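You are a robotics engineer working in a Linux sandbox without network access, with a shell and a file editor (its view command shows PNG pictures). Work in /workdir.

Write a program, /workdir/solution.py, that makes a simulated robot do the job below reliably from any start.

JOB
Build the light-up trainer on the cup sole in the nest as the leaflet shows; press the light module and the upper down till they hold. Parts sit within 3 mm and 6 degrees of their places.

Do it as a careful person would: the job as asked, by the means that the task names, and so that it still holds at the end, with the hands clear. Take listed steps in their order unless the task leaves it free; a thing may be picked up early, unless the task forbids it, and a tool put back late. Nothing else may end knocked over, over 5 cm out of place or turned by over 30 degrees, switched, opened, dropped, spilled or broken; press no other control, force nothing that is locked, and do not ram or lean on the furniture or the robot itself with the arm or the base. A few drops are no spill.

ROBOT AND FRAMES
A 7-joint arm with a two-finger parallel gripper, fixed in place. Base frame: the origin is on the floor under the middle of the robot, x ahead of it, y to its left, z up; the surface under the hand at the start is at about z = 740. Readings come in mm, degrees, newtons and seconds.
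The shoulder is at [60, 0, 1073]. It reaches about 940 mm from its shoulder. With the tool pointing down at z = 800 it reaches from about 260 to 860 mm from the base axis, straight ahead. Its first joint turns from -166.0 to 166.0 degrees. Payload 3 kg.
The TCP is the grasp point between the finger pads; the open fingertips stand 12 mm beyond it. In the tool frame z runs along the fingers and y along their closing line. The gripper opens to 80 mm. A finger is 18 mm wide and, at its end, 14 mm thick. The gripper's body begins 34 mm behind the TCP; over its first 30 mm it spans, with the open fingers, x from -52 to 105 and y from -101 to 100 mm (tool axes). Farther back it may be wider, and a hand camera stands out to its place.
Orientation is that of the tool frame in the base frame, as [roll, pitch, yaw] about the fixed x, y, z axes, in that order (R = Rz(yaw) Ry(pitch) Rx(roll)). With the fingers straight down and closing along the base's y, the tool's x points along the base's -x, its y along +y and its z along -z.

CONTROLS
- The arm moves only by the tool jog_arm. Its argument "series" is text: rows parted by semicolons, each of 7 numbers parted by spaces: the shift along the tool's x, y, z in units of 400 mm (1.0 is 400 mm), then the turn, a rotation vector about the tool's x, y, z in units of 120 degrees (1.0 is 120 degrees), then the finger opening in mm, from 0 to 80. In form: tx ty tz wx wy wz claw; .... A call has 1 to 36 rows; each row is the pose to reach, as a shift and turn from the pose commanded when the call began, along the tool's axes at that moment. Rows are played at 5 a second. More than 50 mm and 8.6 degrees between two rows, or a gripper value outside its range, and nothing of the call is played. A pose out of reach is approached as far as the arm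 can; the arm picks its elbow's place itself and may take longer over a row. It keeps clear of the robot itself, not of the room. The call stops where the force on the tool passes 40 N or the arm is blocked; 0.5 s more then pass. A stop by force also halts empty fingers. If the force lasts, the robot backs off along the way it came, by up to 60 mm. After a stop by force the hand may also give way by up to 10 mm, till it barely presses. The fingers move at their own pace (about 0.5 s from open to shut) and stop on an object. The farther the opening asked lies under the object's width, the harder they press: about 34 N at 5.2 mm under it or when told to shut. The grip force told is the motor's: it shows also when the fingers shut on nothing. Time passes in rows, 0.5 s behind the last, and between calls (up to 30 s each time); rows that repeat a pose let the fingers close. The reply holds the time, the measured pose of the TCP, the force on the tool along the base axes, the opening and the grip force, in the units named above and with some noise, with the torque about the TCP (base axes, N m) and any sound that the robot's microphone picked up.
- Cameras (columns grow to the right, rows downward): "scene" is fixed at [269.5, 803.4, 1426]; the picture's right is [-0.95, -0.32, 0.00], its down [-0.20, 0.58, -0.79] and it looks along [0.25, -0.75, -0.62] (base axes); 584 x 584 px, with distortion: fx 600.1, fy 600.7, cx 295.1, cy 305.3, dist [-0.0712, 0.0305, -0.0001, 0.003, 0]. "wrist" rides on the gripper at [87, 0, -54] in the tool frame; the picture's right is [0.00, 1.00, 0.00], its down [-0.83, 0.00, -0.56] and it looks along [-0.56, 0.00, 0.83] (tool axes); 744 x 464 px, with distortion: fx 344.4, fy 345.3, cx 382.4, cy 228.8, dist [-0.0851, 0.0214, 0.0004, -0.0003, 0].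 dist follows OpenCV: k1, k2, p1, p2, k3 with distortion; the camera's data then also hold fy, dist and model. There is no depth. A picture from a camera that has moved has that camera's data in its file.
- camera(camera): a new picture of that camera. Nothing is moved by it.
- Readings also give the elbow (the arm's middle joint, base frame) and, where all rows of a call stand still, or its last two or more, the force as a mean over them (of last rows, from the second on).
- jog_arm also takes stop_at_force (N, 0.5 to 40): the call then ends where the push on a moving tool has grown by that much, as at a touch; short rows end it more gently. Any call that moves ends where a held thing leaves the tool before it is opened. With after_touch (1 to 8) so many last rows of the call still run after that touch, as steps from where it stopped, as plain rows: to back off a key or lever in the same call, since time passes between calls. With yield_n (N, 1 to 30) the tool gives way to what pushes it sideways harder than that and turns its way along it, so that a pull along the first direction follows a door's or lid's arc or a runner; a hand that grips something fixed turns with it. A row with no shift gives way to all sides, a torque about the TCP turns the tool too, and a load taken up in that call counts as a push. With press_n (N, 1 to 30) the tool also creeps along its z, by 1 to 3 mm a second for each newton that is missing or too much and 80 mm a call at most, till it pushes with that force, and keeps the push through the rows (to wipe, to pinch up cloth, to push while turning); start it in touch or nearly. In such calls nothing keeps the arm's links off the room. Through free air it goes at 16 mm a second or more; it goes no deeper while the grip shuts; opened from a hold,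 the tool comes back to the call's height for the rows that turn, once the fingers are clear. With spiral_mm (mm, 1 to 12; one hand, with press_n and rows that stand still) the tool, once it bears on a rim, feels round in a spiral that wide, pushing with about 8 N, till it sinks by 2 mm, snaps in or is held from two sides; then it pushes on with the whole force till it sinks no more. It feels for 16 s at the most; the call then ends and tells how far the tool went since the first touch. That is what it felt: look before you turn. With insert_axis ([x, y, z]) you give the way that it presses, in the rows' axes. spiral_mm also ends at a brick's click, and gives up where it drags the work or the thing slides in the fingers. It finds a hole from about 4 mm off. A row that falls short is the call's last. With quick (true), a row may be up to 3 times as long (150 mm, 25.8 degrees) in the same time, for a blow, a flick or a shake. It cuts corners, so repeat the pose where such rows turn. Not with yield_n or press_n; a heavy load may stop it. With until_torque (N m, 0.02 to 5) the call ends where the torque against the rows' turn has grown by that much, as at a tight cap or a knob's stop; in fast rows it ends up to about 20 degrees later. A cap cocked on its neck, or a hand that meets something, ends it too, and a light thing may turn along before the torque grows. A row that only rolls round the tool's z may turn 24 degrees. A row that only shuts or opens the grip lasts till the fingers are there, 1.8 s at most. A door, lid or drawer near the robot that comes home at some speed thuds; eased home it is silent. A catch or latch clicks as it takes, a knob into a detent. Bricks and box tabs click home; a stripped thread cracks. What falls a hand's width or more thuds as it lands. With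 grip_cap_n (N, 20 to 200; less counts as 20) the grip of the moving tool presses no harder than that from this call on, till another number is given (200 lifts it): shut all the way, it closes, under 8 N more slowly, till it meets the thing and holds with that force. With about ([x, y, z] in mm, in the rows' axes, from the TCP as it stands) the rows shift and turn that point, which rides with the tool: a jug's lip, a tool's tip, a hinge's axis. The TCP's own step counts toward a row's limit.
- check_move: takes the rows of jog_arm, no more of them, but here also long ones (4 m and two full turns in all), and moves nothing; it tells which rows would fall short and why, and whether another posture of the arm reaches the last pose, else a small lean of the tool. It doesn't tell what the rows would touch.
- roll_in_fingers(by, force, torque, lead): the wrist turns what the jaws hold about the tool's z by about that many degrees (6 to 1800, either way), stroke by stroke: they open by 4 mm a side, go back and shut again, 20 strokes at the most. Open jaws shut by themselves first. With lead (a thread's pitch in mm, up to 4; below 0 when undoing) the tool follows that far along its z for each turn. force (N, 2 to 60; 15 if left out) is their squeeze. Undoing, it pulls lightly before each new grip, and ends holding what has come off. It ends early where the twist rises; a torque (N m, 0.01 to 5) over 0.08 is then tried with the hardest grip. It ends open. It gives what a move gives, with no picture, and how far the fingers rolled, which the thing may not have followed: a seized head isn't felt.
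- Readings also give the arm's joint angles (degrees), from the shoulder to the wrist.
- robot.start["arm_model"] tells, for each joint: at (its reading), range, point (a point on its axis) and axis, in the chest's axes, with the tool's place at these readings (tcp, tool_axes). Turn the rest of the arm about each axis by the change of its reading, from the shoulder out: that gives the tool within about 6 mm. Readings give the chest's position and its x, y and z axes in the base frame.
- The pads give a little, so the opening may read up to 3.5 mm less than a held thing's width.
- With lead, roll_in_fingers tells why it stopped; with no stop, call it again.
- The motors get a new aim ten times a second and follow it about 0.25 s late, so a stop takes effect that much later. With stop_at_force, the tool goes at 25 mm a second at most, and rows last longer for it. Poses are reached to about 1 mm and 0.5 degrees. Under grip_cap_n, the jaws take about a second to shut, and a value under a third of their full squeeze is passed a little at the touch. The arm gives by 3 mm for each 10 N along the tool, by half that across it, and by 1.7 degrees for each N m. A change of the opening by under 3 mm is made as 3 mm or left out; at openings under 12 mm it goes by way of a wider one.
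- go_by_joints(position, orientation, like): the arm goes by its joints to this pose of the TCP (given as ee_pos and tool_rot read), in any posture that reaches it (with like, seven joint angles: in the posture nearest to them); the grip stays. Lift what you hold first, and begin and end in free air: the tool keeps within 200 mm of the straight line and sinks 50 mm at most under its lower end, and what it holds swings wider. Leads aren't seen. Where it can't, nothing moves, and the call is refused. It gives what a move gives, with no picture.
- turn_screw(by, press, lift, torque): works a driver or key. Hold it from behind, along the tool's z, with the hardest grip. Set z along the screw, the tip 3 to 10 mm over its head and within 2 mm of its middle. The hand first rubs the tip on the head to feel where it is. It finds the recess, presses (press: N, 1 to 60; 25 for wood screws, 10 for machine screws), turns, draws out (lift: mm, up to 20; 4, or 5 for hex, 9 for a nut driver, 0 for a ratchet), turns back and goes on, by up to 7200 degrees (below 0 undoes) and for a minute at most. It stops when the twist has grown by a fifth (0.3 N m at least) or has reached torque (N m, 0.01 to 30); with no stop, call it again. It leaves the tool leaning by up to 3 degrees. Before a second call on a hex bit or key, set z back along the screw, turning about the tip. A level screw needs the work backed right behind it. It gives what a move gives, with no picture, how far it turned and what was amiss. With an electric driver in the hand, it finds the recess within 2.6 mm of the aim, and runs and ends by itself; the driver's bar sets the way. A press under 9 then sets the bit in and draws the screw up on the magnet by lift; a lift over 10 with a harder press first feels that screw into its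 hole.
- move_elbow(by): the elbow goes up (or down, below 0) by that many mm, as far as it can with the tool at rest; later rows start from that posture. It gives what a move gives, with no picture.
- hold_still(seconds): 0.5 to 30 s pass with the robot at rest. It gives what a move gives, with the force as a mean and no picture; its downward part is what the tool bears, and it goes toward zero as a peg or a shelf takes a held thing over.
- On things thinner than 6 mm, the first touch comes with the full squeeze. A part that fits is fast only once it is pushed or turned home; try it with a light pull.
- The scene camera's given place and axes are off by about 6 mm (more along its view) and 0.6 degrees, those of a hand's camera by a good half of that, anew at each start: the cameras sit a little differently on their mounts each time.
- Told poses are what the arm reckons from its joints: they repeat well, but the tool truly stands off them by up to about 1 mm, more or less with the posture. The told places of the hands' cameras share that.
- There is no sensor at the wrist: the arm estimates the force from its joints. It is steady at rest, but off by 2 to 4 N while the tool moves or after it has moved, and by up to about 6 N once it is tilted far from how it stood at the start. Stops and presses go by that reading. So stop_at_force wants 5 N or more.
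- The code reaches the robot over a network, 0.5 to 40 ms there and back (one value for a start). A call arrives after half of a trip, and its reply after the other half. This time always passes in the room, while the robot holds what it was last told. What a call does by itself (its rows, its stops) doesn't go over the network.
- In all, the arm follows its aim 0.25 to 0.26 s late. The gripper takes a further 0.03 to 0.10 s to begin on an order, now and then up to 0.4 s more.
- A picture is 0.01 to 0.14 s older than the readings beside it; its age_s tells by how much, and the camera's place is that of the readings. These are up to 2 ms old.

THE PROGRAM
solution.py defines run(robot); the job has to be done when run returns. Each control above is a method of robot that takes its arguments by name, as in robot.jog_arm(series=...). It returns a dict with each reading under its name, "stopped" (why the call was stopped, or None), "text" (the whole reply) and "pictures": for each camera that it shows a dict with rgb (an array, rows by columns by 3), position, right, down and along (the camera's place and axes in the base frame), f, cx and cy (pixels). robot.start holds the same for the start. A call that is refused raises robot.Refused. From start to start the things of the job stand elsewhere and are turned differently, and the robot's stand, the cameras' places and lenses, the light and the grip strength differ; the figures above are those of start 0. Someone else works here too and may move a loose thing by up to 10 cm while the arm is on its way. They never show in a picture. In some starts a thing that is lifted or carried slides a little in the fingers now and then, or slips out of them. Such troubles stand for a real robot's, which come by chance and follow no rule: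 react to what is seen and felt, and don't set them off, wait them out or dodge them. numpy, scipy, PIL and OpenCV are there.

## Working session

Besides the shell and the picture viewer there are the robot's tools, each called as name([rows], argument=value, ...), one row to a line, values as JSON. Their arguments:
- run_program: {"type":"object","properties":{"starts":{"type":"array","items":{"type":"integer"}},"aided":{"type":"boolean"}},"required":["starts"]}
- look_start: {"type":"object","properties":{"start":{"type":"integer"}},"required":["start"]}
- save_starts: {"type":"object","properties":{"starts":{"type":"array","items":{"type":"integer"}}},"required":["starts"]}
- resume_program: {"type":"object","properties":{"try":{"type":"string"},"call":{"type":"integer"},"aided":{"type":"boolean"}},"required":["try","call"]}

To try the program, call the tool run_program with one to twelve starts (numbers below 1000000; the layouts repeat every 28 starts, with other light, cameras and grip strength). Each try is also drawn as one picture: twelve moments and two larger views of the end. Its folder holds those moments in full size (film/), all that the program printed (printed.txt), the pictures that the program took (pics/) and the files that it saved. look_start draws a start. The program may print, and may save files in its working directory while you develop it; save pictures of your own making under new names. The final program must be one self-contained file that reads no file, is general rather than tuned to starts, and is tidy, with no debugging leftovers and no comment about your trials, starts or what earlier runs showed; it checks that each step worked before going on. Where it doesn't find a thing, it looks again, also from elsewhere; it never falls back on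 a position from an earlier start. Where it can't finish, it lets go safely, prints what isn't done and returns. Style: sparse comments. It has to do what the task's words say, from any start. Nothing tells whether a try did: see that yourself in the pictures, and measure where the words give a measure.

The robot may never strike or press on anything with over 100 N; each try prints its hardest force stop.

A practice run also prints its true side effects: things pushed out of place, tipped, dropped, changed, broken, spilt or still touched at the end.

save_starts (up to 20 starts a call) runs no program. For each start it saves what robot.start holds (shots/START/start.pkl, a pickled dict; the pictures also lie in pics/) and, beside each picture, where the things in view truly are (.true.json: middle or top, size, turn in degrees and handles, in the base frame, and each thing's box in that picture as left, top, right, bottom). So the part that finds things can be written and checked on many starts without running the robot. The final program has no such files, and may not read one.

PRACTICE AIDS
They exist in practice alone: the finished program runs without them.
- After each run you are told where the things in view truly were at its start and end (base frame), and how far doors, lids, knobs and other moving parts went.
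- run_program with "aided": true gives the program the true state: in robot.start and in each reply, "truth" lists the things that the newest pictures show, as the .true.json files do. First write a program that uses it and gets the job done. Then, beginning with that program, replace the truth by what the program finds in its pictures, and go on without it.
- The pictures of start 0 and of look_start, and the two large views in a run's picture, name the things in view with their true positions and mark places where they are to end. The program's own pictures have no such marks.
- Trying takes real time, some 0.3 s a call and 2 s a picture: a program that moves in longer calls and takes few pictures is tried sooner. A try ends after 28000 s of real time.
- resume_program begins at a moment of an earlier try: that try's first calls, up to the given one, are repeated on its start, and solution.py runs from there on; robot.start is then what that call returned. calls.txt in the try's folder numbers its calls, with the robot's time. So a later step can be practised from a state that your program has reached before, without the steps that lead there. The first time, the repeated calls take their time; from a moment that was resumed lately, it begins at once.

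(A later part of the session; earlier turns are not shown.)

```bash
cd /workdir; cat dev/src/00_base.py dev/src/10_models.py
```

```text
"""Builds the light-up trainer on the cup sole in the nest. Units: mm, degrees, newtons."""
from contextlib import suppress
from copy import copy
from functools import cache, partial
from heapq import heappop, heappush
from itertools import combinations, islice, product

import cv2
import numpy as np
from scipy.ndimage import map_coordinates
from scipy.spatial import ConvexHull
from scipy.spatial.transform import Rotation

# ---------------------------------------------------------------- geometry

TABLE = 740.0
DOWN = np.diag([-1.0, 1.0, -1.0])
UP = np.array([0.0, 0.0, 1.0])
ON_LEVEL = np.eye(6)[[0, 1, 5]]


def vec(*a):
    return np.array(a, float)


def unit(a):
    return a / np.linalg.norm(a, axis=-1, keepdims=True)


def turn(w):
    return Rotation.from_rotvec(w, degrees=True).as_matrix()


def rotvec(R):
    return Rotation.from_matrix(R).as_rotvec(degrees=True)


def rx(a):
    return turn([a, 0, 0])


def ry(a):
    return turn([0, a, 0])


def rz(a):
    return turn([0, 0, a])


def wrap(a, period=360.0):
    return (a + period / 2) % period - period / 2


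def heading(v):
    return np.degrees(np.arctan2(v[1], v[0]))


class Pose:
    def __init__(self, p=(0, 0, 0), R=np.eye(3)):
        self.p, self.R = np.array(p, float), np.array(R, float)

    def __call__(self, points):
        return np.asarray(points, float) @ self.R.T + self.p

    def __matmul__(self, other):
        return Pose(self(other.p), self.R @ other.R)

    def __add__(self, shift):
        return Pose(self.p + shift, self.R)

    def __sub__(self, shift):
        return Pose(self.p - shift, self.R)

    def __repr__(self):
        return '(%.1f %.1f %.1f | %.1f %.1f %.1f)' % (*self.p, *Rotation.from_matrix(self.R).as_euler('xyz', True))

    @property
    def inv(self):
        return Pose(-self.p @ self.R, self.R.T)

    @property
    def yaw(self):
        return heading(self.R[:, 0])

    @property
    def tilt(self):
        return np.degrees(np.arccos(np.clip(self.R[2, 2], -1, 1)))

    def moved(self, d):
        """Shifted by d[:3] and turned about its own origin by d[3:], both in the outer frame."""
        return Pose(self.p + d[:3], turn(d[3:]) @ self.R)

    def gap(self, other):
        return np.linalg.norm(self.p - other.p), np.linalg.norm(rotvec(self.R.T @ other.R))


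def flat(x, y, z, yaw):
    return Pose((x, y, z), rz(yaw))


def back(pose, by):
    return pose @ Pose((0, 0, -by))


def lift(xy, z):
    return np.c_[xy, np.broadcast_to(z, len(xy))]


def disc(r, n=32):
    a = np.arange(n) * 2 * np.pi / n
    return r * np.c_[np.cos(a), np.sin(a)]


def rounded(length, width, r, n=4):
    a = np.linspace(0, np.pi / 2, n)
    corners = [(1, 1), (-1, 1), (-1, -1), (1, -1)]
    return np.vstack([vec(*c) * vec(length / 2 - r, width / 2 - r)
                      + r * np.c_[np.cos(a + k * np.pi / 2), np.sin(a + k * np.pi / 2)]
                      for k, c in enumerate(corners)])


def grown(outline, by):
    """A counter-clockwise outline with each side moved outward."""
    side = unit(np.roll(outline, -1, 0) - outline)
    n = np.c_[side[:, 1], -side[:, 0]]
    m = n + np.roll(n, 1, 0)
    return outline + by * m / np.sum(m * n, 1, keepdims=True)


def along(outline, spacing):
    """Evenly spaced points of a closed outline, and its direction at each."""
    ring = np.vstack([outline, outline[:1]])
    s = np.r_[0, np.cumsum(np.linalg.norm(np.diff(ring, axis=0), axis=1))]
    n = int(s[-1] / spacing)
    at = (np.arange(n) + 0.5) * s[-1] / n
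    k = np.searchsorted(s, at) - 1
    side = unit(ring[k + 1] - ring[k])
    return ring[k] + side * (at - s[k])[:, None], side


def box(x0, x1, y0, y1, z0, z1):
    return vec(*[(x, y, z) for x in (x0, x1) for y in (y0, y1) for z in (z0, z1)])


def slab(outline, z0, z1):
    return np.vstack([lift(outline, z0), lift(outline, z1)])


class Solid:
    """A convex body."""

    def __init__(self, points, planes=None):
        if planes is None:
            shell = ConvexHull(points)
            points, planes = points[shell.vertices], np.unique(shell.equations.round(3), axis=0)
        self.points, self.planes = points, planes
        self.low, self.high = points.min(0), points.max(0)

    def at(self, pose):
        n = self.planes[:, :3] @ pose.R.T
        return Solid(pose(self.points), np.c_[n, self.planes[:, 3] - n @ pose.p])

    def beyond(self, points):
        return (points @ self.planes[:, :3].T + self.planes[:, 3]).min(0).max()


def clearance(these, those, enough=30.0):
    """A lower bound of the least distance between two lists of solids, up to `enough`."""
    if not these or not those:
        return enough
    low, high = np.array([b.low for b in those]), np.array([b.high for b in those])
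    for a in these:
        apart = np.maximum(low - a.high, a.low - high).max(1)
        for k in np.flatnonzero(apart < enough):
            enough = min(enough, max(apart[k], a.beyond(those[k].points), those[k].beyond(a.points)))
    return enough


# ---------------------------------------------------------------- the kit
# The sole's frame: x to the toe, z up, origin on the floor inside the cup.
# Each part's frame has its origin under its middle and lies like the sole's once it is fitted.

FLOOR = 21.6
RIM = 22.0
HEIGHT = 15.0
POCKET_DEPTH = 6.6
MIDSOLE_THICKNESS = 8.0
UPPER_HEIGHT = 115.0
WALL = vec((-108, 0), (-106, -9), (-100, -17), (-90, -23.5), (-80, -27), (-60, -31), (-40, -34), (-20, -36.5),
           (0, -39), (30, -41), (50, -39.6), (70, -34), (90, -24), (100, -17), (108, -6), (110, 5), (107, 17),
           (100, 27.6), (90, 34), (70, 41), (50, 42.4), (30, 42), (0, 39.5), (-20, 37), (-40, 34), (-60, 31.5),
           (-80, 27), (-90, 23.5), (-100, 17), (-106, 9))

# Colours: a range of hue and the least saturation.
RED, ORANGE, YELLOW, GREEN = (-38, 12, 0.28), (13, 34, 0.45), (41, 58, 0.56), (90, 140, 0.25)
MINT, BLUE, PURPLE, PINK, TAN = (148, 182, 0.4), (195, 228, 0.36), (245, 280, 0.33), (300, 345, 0.25), (30, 50, 0.33)
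DARK, PALE = 'dark', 'pale'


class Patch:
    """A convex piece of one colour. With `faces`, it shows from that side only."""

    def __init__(self, colour, points, faces=None):
        self.colour, self.points, self.faces = colour, points, faces
        self.middle = (points.min(0) + points.max(0)) / 2
        self.samples = np.vstack([points.mean(0) + (points - points.mean(0)) * k for k in (0.3, 0.6, 0.85)])

    def shows(self, pose, eye):
        return self.faces is None or unit(pose.inv(eye.p) - self.middle) @ self.faces > 0.3


class Kind:
    """A kind of part. `rests` are the ways it can lie on a level, `period` the turn that maps it onto itself."""

    def __init__(self, name, points, patches, rests, period=360):
        self.name, self.points, self.patches, self.rests, self.period = name, points, patches, rests, period
        self.solid = Solid(points)
        self.middle = (points.min(0) + points.max(0)) / 2
        self.small = np.ptp(points[:, 0]) < 100
        self.main = np.vstack([patch.points for patch in patches if patch.faces is None])
        self.marks = [patch for patch in patches if patch.faces is not None]
        self.radius = np.linalg.norm(self.main - self.main.mean(0), axis=1).max()


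def small_kind(name, colour, outline, period, tipped, marks=()):
    inner = grown(outline, -0.8)
    points = np.vstack([lift(inner, 0.0), slab(outline, 0.8, HEIGHT - 0.8), lift(inner, HEIGHT)])
    rests = [Pose(-UP * (points @ R.T)[:, 2].min(), R) for R in [np.eye(3), *tipped]]
    kind = Kind(name, points, [Patch(colour, points), *marks], rests, period)
    kind.outline = outline
    return kind


def midsole_kind():
    fore = vec((9.5, -20.1), (25.2, -39.1), (45.1, -38.4), (60.2, -35.6), (75.2, -30.6), (91.4, -22.7), (100.2, -15.7),
               (105, -9.3), (107.6, -1.8), (108, 9.4), (105.5, 17.9), (100.8, 24.9), (96.7, 28.7), (88.3, 33.7),
               (79.5, 36.9), (66, 39.9), (53.7, 41.2), (40.3, 41.3), (25.8, 40.2), (9.5, 20.5))
    heel = vec((-32.8, 20.5), (-42.8, 31.6), (-65.8, 28.7), (-81.9, 25), (-93.3, 20.1), (-100.8, 14.5), (-105.4, 6.9),
               (-106.3, -1), (-104.7, -8.1), (-99.4, -15.4), (-91, -20.8), (-76.6, -25.9), (-61.7, -28.8),
               (-43.1, -30.8), (-32.8, -20.1))
    waist = vec((-32.8, -20.1), (9.5, -20.1), (9.5, 20.5), (-32.8, 20.5))
    patches = [Patch(BLUE, slab(piece, 0.5, MIDSOLE_THICKNESS)) for piece in (waist, fore, heel)]
    return Kind('midsole', np.vstack([p.points for p in patches]), patches, [Pose()])


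def upper_kind():
    cone = np.vstack([lift(rounded(61, 33, 13) + (-63.5, 0), 97.0), lift(rounded(58, 31.6, 13) + CONE, UPPER_HEIGHT)])
    toe = vec((56, -32, 33), (74, -31, 28), (90, -21, 30), (102, -10, 31), (106, 6, 31), (101, 20, 31), (89, 32, 28),
              (81, 35, 28), (58, 36, 33), (59, -14, 45), (58, 19, 44), (85, 5, 41))
    side = vec((-65, 30, 3), (-11, 37, 1), (30, 42, 1), (55, 42, 3), (55, 42, 25), (0, 38, 32), (-65, 32, 40))
    patches = [Patch(MINT, cone), Patch(PINK, side, vec(0, 1, 0)), Patch(PINK, side * (1, -0.96, 1), vec(0, -1, 0)),
               Patch(DARK, toe, UP), Patch(TAN, slab(grown(WALL, -2), 0, 3), -UP)]
    body = np.vstack([slab(WALL[::2], 0, 28), slab(rounded(80, 48, 20, 3) + (-62, 0), 60, 100), toe])
    lying = [Pose(40.5 * UP, ry(-5.4) @ rx(roll)) for roll in (96, -96)]
    kind = Kind('lasted upper', np.vstack([body, cone]), patches, [Pose(), *lying])
    kind.body = Solid(body)
    return kind


def leaflet_kind():
    """The leaflet on its stand, known by the drawings of the last's cone, the midsole and the shoe from above."""
    board = Pose(R=rx(60))
    drawings = [(MINT, -53, 82.5, 14, 10, -15), (MINT, 87.5, 50.5, 19, 10, 0), (MINT, -171, 70, 10, 7, -10),
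                (BLUE, 126, 150, 17, 10, -12), (BLUE, 169, 139, 24, 13, -12), (DARK, 126, 51, 69, 28.5, 0)]
    patches = [Patch(colour, (board @ flat(x, y, 0, yaw))(lift(disc(1, 24) * (a, b), 0.0)))
               for colour, x, y, a, b, yaw in drawings]
    stand = np.vstack([board(box(-212, 212, 0, 308, -6, 2)), box(-212, 212, 195, 195, 0, 0)])
    return Kind('leaflet', stand, patches, [Pose()])


CONE = vec(-64, 0)
HEEL_POD = small_kind('heel pod', ORANGE, disc(10), 0, [rx(90)])
FORE_POD = small_kind('forefoot pod', GREEN, disc(10), 0, [rx(90)])
BAR = small_kind('light bar', RED, rounded(30, 8, 1.5), 180, [rx(90), ry(90)])
MODULE = small_kind('light module', DARK, rounded(28, 22, 2.5), 180, [rx(90), ry(90)],
                    [Patch(PALE, lift(disc(8.3), HEIGHT), UP)])
DISC = Kind('disc', slab(disc(8.3), -1, 0), [Patch(PALE, lift(disc(8.3), 0.0))], [])
ARCH = small_kind('arch support', PURPLE, rounded(18, 48, 4.5), 180, [ry(90)])
TOE_PAD = small_kind('toe pad', YELLOW, vec((-11, -20.5), (-9.5, -21.7), (3, -20), (11, -9), (11, 9), (3, 20),
                                            (-9.5, 21.7), (-11, 20.5)), 360, [ry(-90), ry(90)])
MIDSOLE, UPPER, LEAFLET = midsole_kind(), upper_kind(), leaflet_kind()
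KINDS = [UPPER, MIDSOLE, HEEL_POD, BAR, MODULE, ARCH, FORE_POD, TOE_PAD]


class Pocket:
    """A place for a small part. The hand stands turned by `yaw` and shifted by `off` to keep clear of the wall."""

    def __init__(self, kind, x, y, yaw=90, off=(0, 0)):
        self.kind, self.seat, self.yaw, self.off = kind, Pose((x, y, -POCKET_DEPTH)), yaw, vec(*off)
        self.outline = grown(kind.outline, 0.5 if kind.period else 0.42) + (x, y)


POCKETS = [Pocket(HEEL_POD, -89.1, 0, 0, (8, 0)), Pocket(HEEL_POD, -64, 15.5, 105), Pocket(HEEL_POD, -64, -15.5, 75),
           Pocket(BAR, -27, 25, off=(0, -3)), Pocket(BAR, -27, -25, off=(0, 3)), Pocket(MODULE, -29, 0),
           Pocket(ARCH, 9, 0), Pocket(FORE_POD, 44, 20), Pocket(FORE_POD, 44, -16), Pocket(TOE_PAD, 80, 4.1)]
MIDSOLE_SEAT = Pose((0, 0, HEIGHT - POCKET_DEPTH))
UPPER_SEAT = MIDSOLE_SEAT + MIDSOLE_THICKNESS * UP

NEST = [Solid(slab(rounded(296, 138, 8, 2) + (-3, 0), -FLOOR, -12)),
        Solid(slab(rounded(252, 122, 8, 2) + (-2.7, 0), -FLOOR, 0))]
CUP = Solid(slab(grown(WALL, 6.5), -10, RIM))
OUTWARD = unit(WALL - np.roll(WALL, 1, 0))[:, ::-1] * (1, -1)
WALLS = [Solid(slab(np.vstack([WALL[[k - 1, k]], grown(WALL, 6.5)[[k - 1, k]]]), 0, RIM)) for k in range(len(WALL))]

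CAMERA = Pose((86.6, 0, -54), ry(-34.2) @ rz(90))


def finger_hulls(width):
    """What the two fingers hide from the hand camera, in the tool frame."""
    pad = box(-9, 9, -1, 14, -6, 12)
    shank = np.vstack([box(-9, 9, 8, 15, -6, -6), box(-11, 11, 6, 27, -45, -26)])
    return [(piece + (0, width / 2, 0)) * (1, side, 1) for piece in (pad, shank) for side in (1, -1)]
```

```bash
cd /workdir; cat dev/src/20_vision.py
```

```text
# ---------------------------------------------------------------- pictures

def fill(canvas, uv, value=1):
    cv2.fillPoly(canvas, [np.int32(np.clip(uv, -3e4, 3e4) * 16)], value, shift=4)


def hull(uv):
    return cv2.convexHull(np.float32(uv), returnPoints=False)[:, 0]


def dilate(mask, r):
    return cv2.dilate(np.uint8(mask), cv2.getStructuringElement(cv2.MORPH_ELLIPSE, (2 * r + 1,) * 2)) > 0


def inside(outline, points):
    """Signed distance of each point to an outline, positive inside."""
    o = np.float32(outline)
    return np.array([cv2.pointPolygonTest(o, (float(x), float(y)), True) for x, y in np.atleast_2d(points)[:, :2]])


def told_pose(pic):
    return Pose(pic['position'], Rotation.from_matrix(vec(pic['right'], pic['down'], pic['along']).T).as_matrix())


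class View:
    """One picture, white-balanced so that the bench top is 1."""

    def __init__(self, reply, camera='wrist', mount=Pose(), ahead=0.0):
        self.pic = pic = reply['pictures'][camera]
        self.told = told_pose(pic)
        self.eye = self.told @ mount
        self.tool = back(self.told, ahead) @ CAMERA.inv
        self.focal = vec(pic['f'], pic.get('fy', pic['f']))
        self.centre = vec(pic['cx'], pic['cy'])
        self.dist = vec(*pic.get('dist', [0] * 5))
        rgb = np.float32(pic['rgb'])
        self.shape = rgb.shape[:2]
        some = rgb[::4, ::4].reshape(-1, 3)
        level = some.mean(1)
        pale = (np.ptp(some, axis=1) < 0.22 * level) & (level >= np.percentile(level, 40))
        white = np.median(some[pale] if pale.sum() > 200 else some, 0)
        self.rgb = cv2.GaussianBlur(rgb / np.float32(white), (0, 0), 0.7)
        self.grey = self.rgb.mean(2)
        self.hue, self.sat, _ = cv2.split(cv2.cvtColor(self.rgb, cv2.COLOR_RGB2HSV))
        self.coloured, self.likeness = cache(self.coloured), cache(self.likeness)
        self.hidden = np.zeros(self.shape, bool)
        if camera == 'wrist':
            self.hidden = dilate(self.cover([self.tool(h) for h in finger_hulls(reply['width'])]),
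                                 3 if mount.p.any() else 14)

    def project(self, points, eye=None):
        eye = eye or self.eye
        c = (np.atleast_2d(points) - eye.p) @ eye.R
        depth = np.maximum(c[:, 2], np.hypot(c[:, 0], c[:, 1]) / 2.2 + 1e-6)
        x, y = c[:, 0] / depth, c[:, 1] / depth
        k1, k2, p1, p2, k3 = self.dist
        r = x * x + y * y
        return np.c_[x * k + 2 * p1 * x * y + p2 * (r + 2 * x * x),
                     y * k + p1 * (r + 2 * y * y) + 2 * p2 * x * y] * self.focal + self.centre

    def rays(self, uv):
        n = (np.atleast_2d(uv) - self.centre) / self.focal
        n = cv2.undistortPoints(n.reshape(-1, 1, 2), np.eye(3), self.dist).reshape(-1, 2)
        return lift(n, 1.0) @ self.eye.R.T

    def on_level(self, uv, z):
        d = self.rays(uv)
        return self.eye.p + d * ((z - self.eye.p[2]) / np.minimum(d[:, 2], -1e-3))[:, None]

    def sees(self, uv, margin=2):
        ok = np.all((uv >= margin) & (uv < vec(*self.shape[::-1]) - 1 - margin), 1)
        k = np.int32(np.round(uv[ok]))
        ok[ok] = ~self.hidden[k[:, 1], k[:, 0]]
        return ok

    def cover(self, solids):
        """The pixels that these convex solids take up."""
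        canvas = np.zeros(self.shape, np.uint8)
        for points in solids:
            uv = self.project(points)
            fill(canvas, uv[hull(uv)])
        return canvas > 0

    def without(self, solids, margin=3):
        """This view with what the solids take up left out."""
        view = copy(self)
        view.hidden = self.hidden | dilate(self.cover(solids), margin)
        return view

    def from_above(self, image, frame, half, mm):
        """The image laid onto the xy plane of a frame; NaN where it isn't seen."""
        x, y = np.meshgrid(*[np.arange(-round(h / mm), round(h / mm) + 1) * mm for h in half])
        uv = np.float32(self.project(frame(lift(np.c_[x.ravel(), y.ravel()], 0.0)))).reshape(*x.shape, 2)
        image = np.where(self.hidden, np.float32(np.nan), np.float32(image))
        return cv2.remap(image, uv, None, cv2.INTER_LINEAR, borderValue=np.nan)

    def coloured(self, colour):
        if colour == DARK:
            return (self.grey < 0.42) & (self.sat < 0.4)
        if colour == PALE:
            return (self.grey > 0.55) & (self.sat < 0.3)
        low, high, least = colour
        return ((self.hue - low) % 360 < high - low) & (self.sat > least) & (self.grey > 0.1)

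    def likeness(self, colour):
        """An image that falls off at the outline of a thing of this colour."""
        if colour in (DARK, PALE):
            return np.minimum(self.grey, 0.9) * (1 if colour == PALE else -1)
        middle, half = (colour[0] + colour[1]) / 2, (colour[1] - colour[0]) / 2
        return self.sat * np.clip(1.6 - abs(wrap(self.hue - middle)) / (half + 22), 0, 1)

    def edges(self, image, uv, normal, reach, least):
        """The steepest fall of the image along each normal."""
        t = np.arange(-reach - 1, reach + 1.01, 0.25)
        at = uv[:, None] + normal[:, None] * t[:, None]
        profile = map_coordinates(image, [at[..., 1], at[..., 0]], order=1, mode='nearest')
        fall, t = profile[:, :-8] - profile[:, 8:], t[4:-4]
        k, top = fall.argmax(1), fall.max(1)
        weight = np.maximum(fall - 0.6 * top[:, None], 0) * (abs(t - t[k, None]) < 2)
        found = uv + normal * ((weight * t).sum(1) / (weight.sum(1) + 1e-9))[:, None]
        return found, (k > 0) & (k < len(t) - 1) & (top > least) & self.sees(found) & self.sees(uv)


def solve(misfit, x, scale, spread, rounds=4):
    """Robust Gauss-Newton. Residuals are weighed against `scale`, and x is drawn to 0 against `spread`."""
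    x = np.array(x, float)
    stiff = np.ones(len(x)) / np.square(spread)
    for _ in range(rounds):
        r = misfit(x)
        J = np.array([(misfit(x + step) - r) / 0.01 for step in 0.01 * np.eye(len(x))])
        Jw = J / (scale ** 2 + r * r / 2)
        x -= np.linalg.solve(Jw @ J.T + np.diag(stiff), Jw @ r + stiff * x)
    return x


# ---------------------------------------------------------------- the nest and its pockets

def nest_candidates(view):
    """Rough poses of dark frames with a pale inside and a pale surround, best first."""
    mm, half = 5.0, 1100
    grey = view.from_above(view.grey, flat(0, 0, TABLE + FLOOR, 0), (half, half), mm)
    seen = np.isfinite(grey)
    dark = np.where(seen, np.clip((0.66 - np.nan_to_num(grey)) / 0.16, 0, 1), 0.4).astype(np.float32)
    best, turned = np.full(dark.shape, -9.0), np.zeros(dark.shape)
    for yaw in range(0, 180, 6):
        kernel = np.zeros((81, 81), np.float32)
        for outline, zone in ((rounded(350, 200, 40), 1), (rounded(310, 160, 20), 0), (rounded(264, 128, 6), 2),
                              (rounded(232, 92, 40), 0), (rounded(190, 60, 28), 3)):
            fill(kernel, outline @ rz(yaw)[:2, :2].T / mm + 40, zone)
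        kernel = sum(w * (kernel == zone) / np.sum(kernel == zone) for zone, w in ((1, -0.8), (2, 1), (3, -0.6)))
        score = cv2.filter2D(dark, -1, np.float32(kernel))
        turned[score > best] = yaw
        best = np.maximum(best, score)
    found = []
    while len(found) < 3 and best.max() > 0.12:
        row, col = np.unravel_index(best.argmax(), best.shape)
        found.append((best.max(), flat(col * mm - half, row * mm - half, TABLE + FLOOR, turned[row, col])))
        cv2.circle(best, (int(col), int(row)), 24, -9, -1)
    return found


def match_pockets(view, rough):
    """The pose near a rough one, either way round, at which the pattern of pockets fits best."""
    pattern = np.ones((61, 201), np.float32)
    for pocket in POCKETS:
        fill(pattern, pocket.outline + (100, 30), 0)
    pattern = cv2.GaussianBlur(pattern, (0, 0), 0.8)
    best = (-1, rough)
    for yaw in np.r_[-14:15:2, 166:195:2]:
        frame = rough @ flat(0, 0, 0, yaw)
        grey = np.nan_to_num(view.from_above(view.grey, frame, (145, 75), 1.0), nan=0.6)
        score = cv2.matchTemplate(grey, pattern, cv2.TM_CCOEFF_NORMED)
        row, col = np.unravel_index(score.argmax(), score.shape)
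        if score.max() > best[0]:
            best = (score.max(), frame @ flat(col - 45, row - 45, 0, 0))
    return best


def pocket_edges(view, eye, sole, pockets, reach):
    """Model points on the rims of empty pockets, where they show in the picture, and the normals there."""
    points, side = map(np.vstack, zip(*[along(p.outline, 2.5) for p in pockets]))
    points = lift(points, 0.0)
    uv = view.project(sole(points), eye)
    tangent = unit(view.project(sole(points + lift(side, 0.0)), eye) - uv)
    normal = np.c_[-tangent[:, 1], tangent[:, 0]]
    found, ok = view.edges(-view.grey, uv, normal, reach, 0.045)
    sight = sole.inv(eye.p) - points
    clear = inside(WALL, points + sight * (RIM + 1) / sight[:, 2:]) > 0
    ok &= clear
    return points[ok], found[ok], normal[ok]


def calibrate(views, sole):
    """The hand camera's offset on its mount and the sole's pose, from views all round."""
    def unpack(x):
        return Pose(x[:3], turn(x[3:6])), sole.moved(np.r_[x[6:9], 0, 0, x[9]])

    def misfit(x):
        mount, pose = unpack(x)
        return np.concatenate([np.sum((v.project(pose(P), v.told @ mount) - uv) * n, 1)
                               for v, (P, uv, n) in zip(views, seen)])

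    x = np.zeros(10)
    rough = [match_pockets(v, sole)[1] for v in views]
    seen = [pocket_edges(v, v.eye, pose, POCKETS, 5) for v, pose in zip(views, rough)]
    for reach, scale in ((4, 3.0), (2.5, 0.8), (2, 0.4), (2, 0.4)):
        x = solve(misfit, x, scale, (1, 1, 1, 0.15, 0.15, 0.15, 20, 20, 0.2, 5), 6)
        error = np.median(abs(misfit(x)))
        mount, pose = unpack(x)
        seen = [pocket_edges(v, v.told @ mount, pose, POCKETS, reach) for v in views]
    return mount, pose, error


def track_sole(view, sole, pockets):
    """The sole has a little play in the nest: its pose as the rims of these empty pockets show it."""
    def misfit(x):
        return np.sum((view.project(sole.moved(x @ ON_LEVEL)(P)) - uv) * n, 1)

    x = np.zeros(3)
    for reach in (6, 3, 2):
        P, uv, n = pocket_edges(view, view.eye, sole.moved(x @ ON_LEVEL), pockets, reach)
        if len(P) < 15:
            return sole
        x = solve(misfit, x, reach / 5, (0.7, 0.7, 0.15))
    log('track', x, len(P), round(np.median(abs(misfit(x))), 2))  #D
    return sole.moved(x @ ON_LEVEL) if np.median(abs(misfit(x))) < 0.5 else sole


# ---------------------------------------------------------------- parts

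class Part:
    def __init__(self, kind, pose, score=1.0):
        self.kind, self.pose, self.score = kind, pose, score
        self.solid, self.middle = kind.solid.at(pose), pose(kind.middle)
        self.upright = pose.tilt < 8
        gap, cosine = (3, 0.99) if kind.small else (8, 0.95 if kind is UPPER else 0.99)
        self.on_bench = abs(self.solid.low[2] - TABLE) < gap and any(
            self.alike(rest.R[2], pose.R[2]) > cosine for rest in kind.rests)

    def alike(self, a, b):
        """The cosine between two directions in the part's frame, allowing for its symmetry."""
        if not self.kind.period:
            a, b = [vec(np.hypot(*d[:2]), d[2]) for d in (a, b)]
        return abs(a) @ abs(b) if self.kind.small else a @ b

    def sits_at(self, seat):
        off, (x, y, z) = seat.inv @ self.pose, seat.inv(self.middle) - self.kind.middle
        askew = abs(wrap(off.yaw, self.kind.period)) if self.kind.period else 0
        return np.hypot(x, y) < 4.5 and abs(z) < 4.5 and off.tilt < (13 if self.kind.small else 5) and askew < 6


def outline_edges(view, patch, pose, reach):
    """Points on a patch's outline, the edges found near them, the normals there, and how many were in sight."""
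    uv = view.project(pose(patch.points))
    a = hull(uv)
    b = np.roll(a, -1)
    s = np.r_[0, np.cumsum(np.linalg.norm(uv[b] - uv[a], axis=1))]
    at = (np.linspace(0, 1, int(np.clip(s[-1] / 2, 24, 160)), endpoint=False) + 0.001) * s[-1]
    k = np.searchsorted(s, at) - 1
    a, b = a[k], b[k]
    points = patch.points[a] + (patch.points[b] - patch.points[a]) * ((at - s[k]) / (s[k + 1] - s[k]))[:, None]
    tangent = unit(uv[b] - uv[a])
    normal = np.c_[tangent[:, 1], -tangent[:, 0]]
    start = view.project(pose(points))
    found, ok = view.edges(view.likeness(patch.colour), start, normal, reach, 0.1)
    return points[ok], found[ok], normal[ok], max(view.sees(start).sum(), 0.4 * len(ok))


def fit(views, kind, pose, free, reaches, spread=30.0):
    """Moves a pose along the free directions till the part's outlines lie on edges; also gives the share that do."""
    def misfit(x):
        moved = pose.moved(x @ free)
        return np.concatenate([np.sum((v.project(moved(P)) - uv) * n, 1) for v, P, uv, n, _ in seen])

    x, share = np.zeros(len(free)), 0.0
    for reach in reaches:
        now = pose.moved(x @ free)
        seen = [(v, *outline_edges(v, patch, now, reach))
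                for v in views for patch in kind.patches if patch.shows(now, v.eye)]
        if sum(len(s[1]) for s in seen) < 10:
            return pose, 0.0
        x = solve(misfit, x, max(0.4, reach / 4), spread, 3)
        share = np.sum(abs(misfit(x)) < (0.8 if kind.small else 2)) / sum(s[-1] for s in seen)
    return pose.moved(x @ free), share


def filled(view, kind, pose):
    """How much of a part's patches has the right colour at this pose, and how much of them is in sight."""
    right, shown = [], []
    for patch in kind.patches:
        if patch.shows(pose, view.eye):
            uv = view.project(pose(patch.samples))
            seen = view.sees(uv)
            col, row = np.int32(np.round(uv[seen])).T
            right.append(view.coloured(patch.colour)[row, col].sum() / len(uv))
            shown.append(seen.mean())
    return sum(right) / max(sum(shown), 1e-9), np.mean(shown)


def overlap(view, blob, points):
    """Intersection over union of a convex solid's outline with a blob of pixels."""
    uv = view.project(points)
    low = np.int32(np.floor(uv.min(0))) - 1
    size = np.int32(np.ceil(uv.max(0))) + 2 - low
    canvas = np.zeros(size[::-1], np.uint8)
    fill(canvas, (uv[hull(uv)] - uv.mean(0)) * (1 - 1.0 / size.mean()) + uv.mean(0) - low)
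    shown = view.sees(np.argwhere(canvas)[:, ::-1] + low, 0).sum()
    k = blob - low
    k = k[np.all((k >= 0) & (k < size), 1)]
    both = canvas[k[:, 1], k[:, 0]].sum()
    return both / (shown + len(blob) - both + 1e-9)


def resting(kind, rest, yaw, point, place):
    """The pose of a part that rests on the bench with one of its points over a place."""
    pose = flat(0, 0, TABLE, yaw) @ rest
    return pose + (place - pose(point)) * (1, 1, 0)


def disc_side(view, pose):
    """A pose of the light module, turned over if its pale disc shows that to be needed."""
    over = pose @ Pose(HEIGHT * UP, rx(180))
    facing, away = (pose, over) if pose.inv(view.eye.p)[2] > HEIGHT / 2 else (over, pose)
    col, row = view.project(facing(lift(disc(4, 8), HEIGHT))).T
    return facing if np.mean(map_coordinates(view.grey, [row, col], order=1, mode='nearest')) > 0.42 else away


def fit_small(view, kind, blob):
    """The resting pose of a small part that best explains a blob of pixels."""
    tries = []
    for n, rest in enumerate(kind.rests):
        place = view.on_level(blob.mean(0), TABLE + rest(kind.middle)[2])[0]
        span = kind.period or (180 if n else 1)
        poses = [resting(kind, rest, yaw, kind.middle, place) for yaw in range(0, span, 10)]
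        fits = np.array([overlap(view, blob, p(kind.points)) for p in poses])
        peaks = [k for k in np.argsort(-fits) if fits[k] >= max(fits[k - 1], fits[(k + 1) % len(fits)])]
        tries += [(fits[k], poses[k]) for k in peaks[:2]]
    parts = []
    for first, pose in tries:
        if first >= max(0.4, max(t[0] for t in tries) - 0.15):
            pose, share = fit([view], kind, disc_side(view, pose) if kind is MODULE else pose, ON_LEVEL, (5, 3, 2))
            score = (overlap(view, blob, pose(kind.points)) + share) / 2
            parts.append(Part(kind, pose, score - (0.06 if pose.tilt > 8 else 0)))
    return max(parts, key=lambda p: p.score, default=None)


def fit_large(view, kind, contour):
    """The resting pose of the midsole or the upper whose first patch best explains a contour."""
    anchor = kind.patches[0].middle if kind is UPPER else kind.middle
    tries = []
    for rest in kind.rests:
        ring = view.on_level(contour, TABLE + rest(anchor)[2])
        place = vec(*cv2.minAreaRect(np.float32(ring[:, :2]))[0], 0)
        tries += [resting(kind, rest, yaw, anchor, place) for yaw in range(0, 360, 8)]
    parts = []
    for pose in sorted(tries, key=lambda p: -np.prod(np.power(filled(view, kind, p), (1, 0.3))))[:4]:
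        pose, share = fit([view], kind, pose, ON_LEVEL, (14, 8, 5, 3))
        right, shown = filled(view, kind, pose)
        parts.append(Part(kind, pose, (right + min(1, share / 0.7)) / 2 * shown ** 0.3))
    return max(parts, key=lambda p: p.score)


def find_parts(view, kind, allowed):
    """All parts of a kind that rest on the bench, at places that allowed(point) accepts."""
    patch = kind.patches[0]
    mask = cv2.morphologyEx(np.uint8(view.coloured(patch.colour) & ~view.hidden), cv2.MORPH_CLOSE, np.ones((3, 3)))
    parts = []
    for contour in cv2.findContours(mask, cv2.RETR_EXTERNAL, cv2.CHAIN_APPROX_SIMPLE)[0]:
        at = view.on_level(contour[:, 0].mean(0), TABLE + 8)[0]
        if cv2.contourArea(contour) < 25 or not allowed(at):
            continue
        canvas = np.zeros(view.shape, np.uint8)
        cv2.drawContours(canvas, [cv2.convexHull(contour) if kind is MODULE else contour], 0, 1, -1)
        blob = np.argwhere(canvas & ~view.hidden)[:, ::-1]
        uv = view.project(patch.points - patch.middle + at)
        size = len(blob) / cv2.contourArea(np.float32(uv[hull(uv)]))
        if not kind.small:
            parts += [fit_large(view, kind, contour[:, 0])] if size > (2 if kind is MIDSOLE else 0.1) else []
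        elif 0.25 < size < 3.5:
            found = [fit_small(view, kind, blob)]
            if size > 1.2 and (not found[0] or found[0].score < 0.6):
                spread = blob - blob.mean(0)
                side = spread @ np.linalg.eigh(spread.T @ spread)[1][:, 1] > 0
                found = [fit_small(view, kind, blob[half]) for half in (side, ~side)]
            parts += found
    return [p for p in parts if p and p.score > (0.5 if kind.small else 0.6)]


def blobs(view, kind):
    """The pixels of each area that has a kind's main colour and is not too large for it."""
    mask = np.uint8(view.coloured(kind.patches[0].colour) & ~view.hidden)
    _, labels, stats, _ = cv2.connectedComponentsWithStats(cv2.morphologyEx(mask, cv2.MORPH_OPEN, np.ones((3, 3))))
    span = 2.6 * kind.radius * view.focal[0] / (view.eye.p[2] - TABLE - 60)
    return [np.argwhere(labels == k)[:, ::-1] for k in range(1, len(stats))
            if stats[k, 4] > 40 and stats[k, 2:4].max() < span]


def find_leaflet(view, rough):
    """The leaflet, somewhere near a rough pose, or None."""
    poses = [resting(LEAFLET, Pose(), rough.yaw + off, cone.middle, view.on_level(blob.mean(0), TABLE + cone.middle[2])[0])
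             for blob, cone, off in product(blobs(view, LEAFLET), LEAFLET.patches[:3], range(-20, 21, 2))]
    poses = [pose for pose in poses if pose.gap(rough)[0] < 250]
    if poses:
        pose = max(poses, key=lambda p: np.prod(filled(view, LEAFLET, p)))
        pose, share = fit([view], LEAFLET, pose, ON_LEVEL, (8, 5, 3))
        log('leaflet', rough.inv @ pose, np.round([*filled(view, LEAFLET, pose), share], 2))  #D
        if np.prod(filled(view, LEAFLET, pose)) > 0.5 and share > 0.5:
            return Part(LEAFLET, pose)
    return None


def crossing(views, pixels):
    """The point nearest to the rays through these pixels, and its distance from the first."""
    rays = [unit(view.rays(uv)[0]) for view, uv in zip(views, pixels)]
    across = [np.eye(3) - np.outer(d, d) for d in rays]
    point = np.linalg.solve(sum(across), sum(A @ view.eye.p for A, view in zip(across, views)))
    return point, np.linalg.norm(across[0] @ (point - views[0].eye.p))


def fit_anyhow(sightings, kind, place):
    """A part in any attitude that explains a blob in each of several views, by a narrowing random search."""
    def project(view, points, R, p):
        return view.project((points @ R.transpose(0, 2, 1) + p[:, None]).reshape(-1, 3)).reshape(len(p), -1, 2)

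    def merit(R, p):
        total = 0
        for view, extents, distance in zip(views, outlines, distances):
            scale = view.focal[0] / np.linalg.norm(place - view.eye.p) * kind.radius / 8
            uv = project(view, kind.main, R, p)
            short = np.maximum(extents - (uv @ compass).max(1), 0)
            beyond = map_coordinates(distance, uv.T[::-1], order=1).T
            total -= np.log1p(np.square(short / scale)).mean(1) + np.log1p(np.square(beyond / scale)).mean(1)
            for mark in kind.marks:
                col, row = project(view, mark.samples, R, p).T
                hit = map_coordinates(np.uint8(view.coloured(mark.colour)), [row, col], order=0).mean(0)
                facing = np.sum(unit(view.eye.p - p - R @ mark.middle) * (R @ mark.faces), 1) > 0.3
                total += facing * (hit - 0.5)
        return total

    compass, rng, views = disc(1, 16).T, np.random.default_rng(0), [view for view, _ in sightings]
    outlines, distances = [(blob @ compass).max(0) + 0.5 for _, blob in sightings], []
    for view, blob in sightings:
        other = np.uint8(~view.hidden)
        other[blob[:, 1], blob[:, 0]] = 0
        distances.append(cv2.distanceTransform(other, cv2.DIST_L2, 3))
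    R = Rotation.from_quat(rng.normal(size=(4000, 4))).as_matrix()
    R = R[R[:, 2, 2] > (0.6 if kind is MIDSOLE else -0.5 if kind is UPPER else -1)]
    at = np.tile(place, (len(R), 1))
    anchor = (kind.main.min(0) + kind.main.max(0)) / 2
    for step in 0.8 ** np.arange(16):
        best = np.repeat(np.argsort(-merit(R, at - R @ anchor))[:40], 12)
        shake = step * rng.normal(size=(len(best), 6)) * (np.arange(len(best)) % 12 > 0)[:, None]
        R, at = turn(9 * shake[:, :3]) @ R[best], at[best] + shake[:, 3:] * kind.radius / 9
    over = kind.small and kind is not MODULE and R[0, 2, 2] < 0
    pose = Pose(at[0], R[0] @ rx(180 if over else 0)) @ Pose(-anchor)
    pose, share = fit(views, kind, pose, np.eye(6), (3, 2, 2) if kind.small else (10, 6, 4, 3), 3)
    score = (np.mean([filled(view, kind, pose)[0] for view in views]) + share) / 2
    # A part's foot is lost in shadow, so it seems a little high.
    return Part(kind, pose - UP * kind.small, score)


def likely_places(seen, kind, allowed):
    """Where blobs of two views meet, those of the largest blobs first."""
    places = []
    for (a, these), (b, those) in combinations(seen, 2):
        for one, other in product(these, those):
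            place, miss = crossing((a, b), (one.mean(0), other.mean(0)))
            if miss < kind.radius / 4 and -8 < place[2] - TABLE < (100 if kind.small else 170) and allowed(place):
                places.append((min(len(one), len(other)), place))
    return [place for _, place in sorted(places, key=lambda p: -p[0])]


def find_by_disc(views, allowed):
    """The light module as its pale disc shows it, or None; its dark body hardly stands out against the nest."""
    def contrast(pose):
        rings = [pose(lift(grown(along(MODULE.outline, 2)[0], by), HEIGHT)) for by in (-1.2, 1.2)]
        grey = [[map_coordinates(v.grey, v.project(ring).T[::-1], order=1) for ring in rings] for v in views]
        return np.minimum(abs(np.diff(grey, axis=1)), 0.15).mean()

    for place in likely_places([(view, blobs(view, DISC)) for view in views], DISC, allowed):
        pose, share = fit(views, DISC, Pose(place), np.eye(6)[:5], (5, 3, 2, 2), 10)
        log('disc', pose, share)  #D
        if share > 0.5:
            return Part(MODULE, max([pose @ flat(0, 0, -HEIGHT, yaw) for yaw in range(0, 180, 3)], key=contrast))
    return None


def find_stray(views, kind, allowed):
    """The part of this kind that shows best in views from several sides, however it lies, or None."""
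    seen, parts = [(view, blobs(view, kind)) for view in views], []
    for place in likely_places(seen, kind, allowed):
        if len(parts) < 4 and all(np.linalg.norm(place - part.middle) > kind.radius for part in parts):
            sightings = []
            for view, found in seen:
                reach = kind.radius * view.focal[0] / np.linalg.norm(place - view.eye.p)
                near = [blob for blob in found if np.linalg.norm(blob.mean(0) - view.project(place)) < reach]
                sightings += [(view, np.vstack(near))] if near else []
            parts.append(fit_anyhow(sightings, kind, place))
    log('strays', [(p.pose, round(p.score, 2)) for p in parts])  #D
    return max([p for p in parts if p.score > 0.55 and allowed(p.middle)], key=lambda p: p.score, default=None)
```

```bash
cd /workdir; cat dev/src/30_arm.py dev/src/40_bench.py
```

```text
# ---------------------------------------------------------------- the arm

TIP = vec(0, 0, 12)
HAND = [Solid(p) for p in (np.vstack([box(-22, 22, -101, 101, -34, -34), box(-32, 32, -103, 103, -105, -65)]),
                           box(-53, -25, -18, 18, -80, -37),
                           np.vstack([box(97, 97, -16, 16, -43, -43), box(76, 110, -16, 16, -80, -58)]),
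                           box(-42, 42, -92, 104, -145, -100),
                           slab(disc(52, 8), -265, -100))]
SHANK = np.vstack([box(-9, 9, 9, 14, -1, -1), box(-10.5, 10.5, 12, 26, -34, -19)])
BALL = Solid(66 * np.vstack([lift(disc(0.72, 6), -0.75), lift(disc(1.08, 8), 0.0), lift(disc(0.72, 6), 0.75), UP, -UP]))


class Mishap(Exception):
    """A step went wrong and may be tried again."""


@cache
def finger_solids(width):
    """The pads with the gap between them, and the shanks."""
    half = width / 2 + 14
    return [Solid(box(-9, 9, -half, half, -6, 12))] + [Solid((SHANK + (0, width / 2, 0)) * (1, s, 1)) for s in (1, -1)]


def fingers(pose, width):
    return [piece.at(pose) for piece in finger_solids(round(width, 1))]


def pointing(at, yaw, lean=0.0):
    """A tool pose with the fingers down, or leaning about their closing line; the camera is on the -x side."""
    return Pose(at, rz(yaw) @ DOWN @ ry(lean))


def line(a, b, step=40.0, swing=8.0):
    """Poses from a, exclusive, to b."""
    d, w = b.p - a.p, rotvec(b.R @ a.R.T)
    n = int(np.ceil(max(np.linalg.norm(d) / step, np.linalg.norm(w) / swing, 1e-6)))
    return [a.moved(np.r_[d, w] * k / n) for k in range(1, n + 1)]


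def usual_angles(polar):
    bearing, radius, _, yaw = polar[:4]
    return vec(bearing, 0.14 * (radius - 330), 0, 150 - 0.13 * (radius - 200), 0, 50, -yaw)


class Arm:
    def __init__(self, robot):
        self.robot, self.mount, self.bias = robot, Pose(), np.zeros(3)
        model = robot.start['arm_model']
        chest = vec(*robot.start['chest position'])
        self.zero, self.limits = vec(*model['at']), vec(*model['range'])
        self.pivots, self.axes = vec(*model['point']) + chest, unit(vec(*model['axis']))
        self.tcp = Pose(chest + model['tcp'], Rotation.from_matrix(vec(*model['tool_axes']).T).as_matrix())
        self.shoulder = self.pivots[0]
        self.limits[5, 0] = 6  # The wrist turns over where the hand comes into line with the forearm.
        self.snaps, self.holding, self.let_go_at = 0, False, None
        self.evidence = np.c_[np.diag([0.3, 0.3, 0.3, 0.001]), np.zeros(4)]
        self.read(robot.start)
        self.aim, self.claw = self.pose, min(self.width, 80.0)
        self.compare(robot.start['pictures']['wrist'])

    def read(self, reply):
        self.last = reply
        self.pose = Pose(self.bias + reply['ee_pos'], Rotation.from_euler('xyz', reply['tool_rot'], True).as_matrix())
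        self.width = reply['width']
        self.snaps += any('heard' in row and 'snap' in row for row in reply['text'].splitlines())

    def compare(self, pic):
        """Fits the bias of the tool's readings, and how far the camera's told place lies ahead along its view."""
        A = np.c_[np.eye(3), pic['along']]
        self.evidence += A.T @ np.c_[A, (told_pose(pic) @ CAMERA.inv).p - self.last['ee_pos']]
        *bias, ahead = np.linalg.solve(self.evidence[:, :4], self.evidence[:, 4])
        self.pose, self.aim = self.pose + (bias - self.bias), self.aim + (bias - self.bias)
        self.bias = vec(*bias)
        return ahead

    def look(self):
        reply = {**self.last, **self.robot.camera(camera='wrist')}
        return View(reply, 'wrist', self.mount, self.compare(reply['pictures']['wrist']))

    # Kinematics

    def polar(self, pose):
        """Bearing, radius and height about the shoulder, then the tool's yaw and lean relative to the bearing."""
        d = pose.p - self.shoulder
        R = rz(-heading(d)) @ pose.R @ DOWN
        axis = np.cross(UP, R[:, 2])
        lean = axis * np.degrees(np.arccos(np.clip(R[2, 2], -1, 1))) / (np.linalg.norm(axis) + 1e-12)
        yaw = wrap(heading((turn(-lean) @ R)[:, 0]) - 45) + 45
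        return vec(heading(d), np.hypot(d[0], d[1]), pose.p[2], yaw, lean[0], lean[1])

    def unpolar(self, c):
        return flat(*self.shoulder[:2], 0, c[0]) @ Pose((c[1], 0, c[2]), turn([c[4], c[5], 0]) @ rz(c[3]) @ DOWN)

    def effort(self, a, b):
        """Degrees that the wrist has to turn between two poses."""
        return np.linalg.norm((self.polar(a) - self.polar(b))[3:])

    def within_limits(self, q, spare):
        return np.all((q > self.limits[:, 0] + spare) & (q < self.limits[:, 1] - spare))

    def posture(self, pose, spare=7.0):
        """The places of the joints with the elbow up, or None where the pose is out of reach."""
        q, free = usual_angles(self.polar(pose)), [0, 1, 3, 4, 5, 6]
        for _ in range(14):
            T, places, axes = Pose(), [], []
            for pivot, axis, R in zip(self.pivots, self.axes, turn(self.axes * (q - self.zero)[:, None])):
                places.append(T(pivot))
                axes.append(T.R @ axis)
                T = T @ Pose(pivot - R @ pivot, R)
            T = T @ self.tcp
            error = np.r_[pose.p - T.p, 4 * rotvec(pose.R @ T.R.T)]
            if np.linalg.norm(error) < 1:
                return places if self.within_limits(q, spare) and q[3] > 25 + spare else None
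            J = np.c_[np.radians(np.cross(axes, T.p - vec(*places))), 4 * vec(*axes)][free]
            step = np.linalg.solve(J @ J.T + 0.01 * np.eye(6), J @ error)
            q[free] += step * min(1, 30 / abs(step).max())
        return None

    def room(self, pose, width, obstacles, enough, least=0.0, spare=7.0):
        """The clearance of fingers, hand and forearm at a pose, up to `enough`; negative where it is under `least`."""
        room = min(clearance(fingers(pose, width), obstacles, enough),
                   clearance([piece.at(pose) for piece in HAND], obstacles, enough + 4) - 4)
        joints = self.posture(pose, spare) if room >= least else None
        if joints:
            forearm = [BALL.at(Pose(p)) for p in np.linspace(joints[3], joints[4], 6)]
            room = min(room, clearance(forearm, obstacles, enough))
        return room if joints and room >= least else -1.0

    def arc(self, a, b, step):
        """Poses from a, exclusive, to b, swinging about the shoulder and inside the last joint's range."""
        a, d = self.polar(a), self.polar(b) - self.polar(a)
        way = np.linalg.norm([np.radians(d[0]) * (a[1] + max(d[1], 0)), d[1], d[2]])
        swing = np.hypot(d[0] + d[3], np.hypot(d[4], d[5])) + 0.5 * min(abs(d[0]), np.hypot(d[4], d[5]))
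        n = int(np.ceil(max(way / step, swing / (step / 5.5), 1e-6)))
        return [self.unpolar(a + d * k / n) for k in range(1, n + 1)]

    # Motion

    def play(self, poses, **options):
        """Runs through the poses; true where it was stopped on the way."""
        for k in range(0, len(poses), 36):
            steps = [self.aim.inv @ pose for pose in poses[k:k + 36]]
            series = '; '.join('%.6f %.6f %.6f %.6f %.6f %.6f %.2f' % (*s.p / 400, *rotvec(s.R) / 120, self.claw)
                               for s in steps)
            self.read(self.robot.jog_arm(series=series, **options))
            self.aim = poses[k:k + 36][-1]
            off, askew = self.aim.gap(self.pose)
            if self.last['stopped'] or off > 2.5 or askew > 1.2 or 'press_n' in options:
                self.aim = self.pose
            if self.holding and self.width < self.claw + 2:
                self.holding, self.let_go_at = False, self.pose.p
                raise Mishap('the part left the fingers')
            if self.last['stopped']:
                return True
            if 'out of reach' in self.last['text'] and (off > 4 or askew > 2):
                raise Mishap('a pose was out of reach')
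        return False

    def go(self, poses):
        if self.play(poses + poses[-1:]):
            raise Mishap('the arm was stopped: ' + self.last['stopped'])

    def move(self, pose, step=25.0):
        self.go(line(self.aim, pose, step, step / 5))

    def settle(self, pose, within=0.35):
        """Goes to a pose nearby, aiming off by what the readings show to be left."""
        self.move(pose, 10)
        for _ in range(5):
            error = np.r_[self.pose.p - pose.p, rotvec(self.pose.R @ pose.R.T)]
            if np.linalg.norm(error[:3]) < within and abs(error[5]) < within:
                break
            aim = self.aim.moved(-0.6 * error)
            self.go([aim + 2.5 * UP, aim])

    def touch(self, pose, force=6.0, step=1.5):
        """Goes slowly toward a pose; true if it is stopped twice at one place on the way."""
        for _ in range(5):
            before = self.pose
            if not self.play(line(self.aim, pose, step, 2) + [pose], stop_at_force=force):
                return False
            if self.pose.gap(before)[0] < 0.7:
                break
        return True

    def press(self, force):
        self.play([self.aim] * 6, press_n=force)

    def open(self, width):
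        if self.holding:
            self.let_go_at = self.pose.p
        self.holding, self.claw = False, float(np.clip(width, 0, 80))
        self.play([self.aim] * 2)

    def grip(self, width, doubt):
        """Shuts the fingers on something of about this width; true if that is what they find."""
        self.open(width - doubt - 9)
        self.play([self.aim] * 2)
        self.holding = self.claw + 2 < self.width < width + doubt + 1.5 and self.last['gripper_force'] > 10
        return self.holding

    def unwind(self):
        """Brings a wrist that has turned over, or is at a joint's end, back to its usual posture high over the bench."""
        q = vec(*self.last['joint angles'])
        if not self.within_limits(q, 1.5):
            for _ in range(12):
                with suppress(Mishap):
                    self.move(self.aim + UP * np.clip(1000 - self.aim.p[2], 0, 25))
            c = vec(self.polar(self.pose)[0], 480, 1040, 45, 0, 0)
            log('unwind', q, self.pose)  #D
            goal = self.unpolar(c)
            self.read(self.robot.go_by_joints(position=goal.p.tolist(), orientation=[180.0, 0.0, float(goal.yaw)],
                                              like=usual_angles(c).tolist()))
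            self.aim = self.pose

    def raise_elbow(self):
        if abs(self.last['joint angles'][2]) > 15:
            self.read(self.robot.move_elbow(by=300))
            self.aim = self.pose


# ---------------------------------------------------------------- the bench
# Its frame: origin on the top under the sole, x along the bench, y away from the robot.

WORK_AREA = rounded(1160, 720, 10) + (-25, -20)
LEAFLET_ZONE = Solid(np.vstack([box(-290, 290, 165, 440, 0, 0), box(-290, 290, 315, 440, 270, 270)]))
SURROUNDINGS = [Solid(box(-1500, 1500, -1500, 1500, -200, -1.5)), Solid(box(-1500, 1500, 410, 900, 0, 1200)),
                Solid(box(580, 1500, -300, 410, 0, 50))]


class Bench:
    """What is known to stand where."""

    def __init__(self, sole, shoulder):
        self.sole, self.shoulder = sole, shoulder
        self.frame = flat(*sole.p[:2], TABLE, sole.yaw + (180 if sole.inv(shoulder)[1] > 0 else 0))
        self.nest, self.walls, self.cup = [s.at(sole) for s in NEST], [s.at(sole) for s in WALLS], CUP.at(sole)
        self.fixed = [solid.at(self.frame) for solid in SURROUNDINGS] + self.nest
        self.leaflet = LEAFLET_ZONE.at(self.frame)
        self.loose, self.fitted = [], []

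    def obstacles(self, but=None):
        """The cup counts as filled, except when a part is to be fetched from it."""
        cup = self.walls if but and not but.on_bench else [self.cup]
        return self.fixed + [self.leaflet] + cup + [part.solid for part in self.loose + self.fitted if part is not but]

    def within(self, point):
        return inside(WORK_AREA, self.frame.inv(point))[0] > 0

    def may_hold(self, point):
        """Whether a stray part can be there; what seems to lie deep in the cup is an empty pocket."""
        return self.within(point) and (inside(WALL, self.sole.inv(point))[0] < 0 or self.sole.inv(point)[2] > -1)

    def unblocked(self, view, kind, on_bench=True):
        """The view without what may hide a part of this kind or be taken for one."""
        solids = [self.leaflet.points] + [part.solid.points for part in self.loose if part.kind is UPPER]
        if on_bench:
            solids += [solid.points for solid in (*self.nest, self.cup)]
        else:
            solids += [part.solid.points for part in self.loose if part.kind is kind and part.on_bench]
            solids += [part.solid.points for part in self.fitted if part.kind is kind]
            if kind.small:
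                sight = unit(self.sole.inv(view.eye.p) - lift(WALL, 0.0))
                solids += [wall.points for wall, s, n in zip(self.walls, sight, OUTWARD) if s[:2] @ n > -0.08]
        clear = view.without(solids[:1] if kind is UPPER else solids)
        if kind is MODULE:
            plate = dilate(view.cover([self.nest[1].points]), 3) & ~view.cover([self.sole(lift(WALL, RIM))])
            clear.hidden |= plate & (view.grey < 0.55)
        return clear

    def update(self, view, kinds=KINDS, distance=480):
        """Takes in what a picture shows of the parts on the bench; gives those that it found."""
        def near(point):
            return np.linalg.norm(point - view.eye.p) < distance and self.within(point)

        found = []
        for kind in kinds:
            clear = self.unblocked(view, kind)
            new = find_parts(clear, kind, near)
            if not kind.small:
                new = sorted(new, key=lambda part: part.score)[-1:]
            for old in [part for part in self.loose if part.kind is kind]:
                twins = [part for part in new if np.linalg.norm(part.middle - old.middle) < (14 if kind.small else 120)]
                right, shown = filled(clear, kind, old.pose)
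                if twins and distance > 400 and twins[0].score < old.score and right > 0.6:
                    new.remove(twins[0])
                elif twins or (near(old.middle) and shown > 0.6 and right < 0.25):
                    self.loose.remove(old)
            self.loose += new
            found += new
        return found

    def spots(self, kind, near, obstacles):
        """Places of open bench in easy reach, nearest first; if possible with room for the hand at any turn."""
        places = self.frame(vec(*[(x, y, 0) for x in range(-460, 381, 30) for y in range(-300, 121, 30)]))
        places = places[np.argsort(np.linalg.norm(places - near, axis=1))]
        reach = np.linalg.norm((places - self.shoulder)[:, :2], axis=1)
        edge = inside(WORK_AREA, self.frame.inv(places))
        for space, hand in ((65, 120), (50, 50)) if kind.small else ((135, 135), (110, 110), (60, 60)):
            zone = [Solid(slab(disc(space, 12), 2, 50)), Solid(slab(disc(hand, 12), 55, 200))]
            free = [p for p in places[(reach > 400) & (reach < 690) & (edge > space)]
                    if clearance([solid.at(Pose(p)) for solid in zone], obstacles, 1) > 0]
            if len(free) > 3:
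                break
        return free
```

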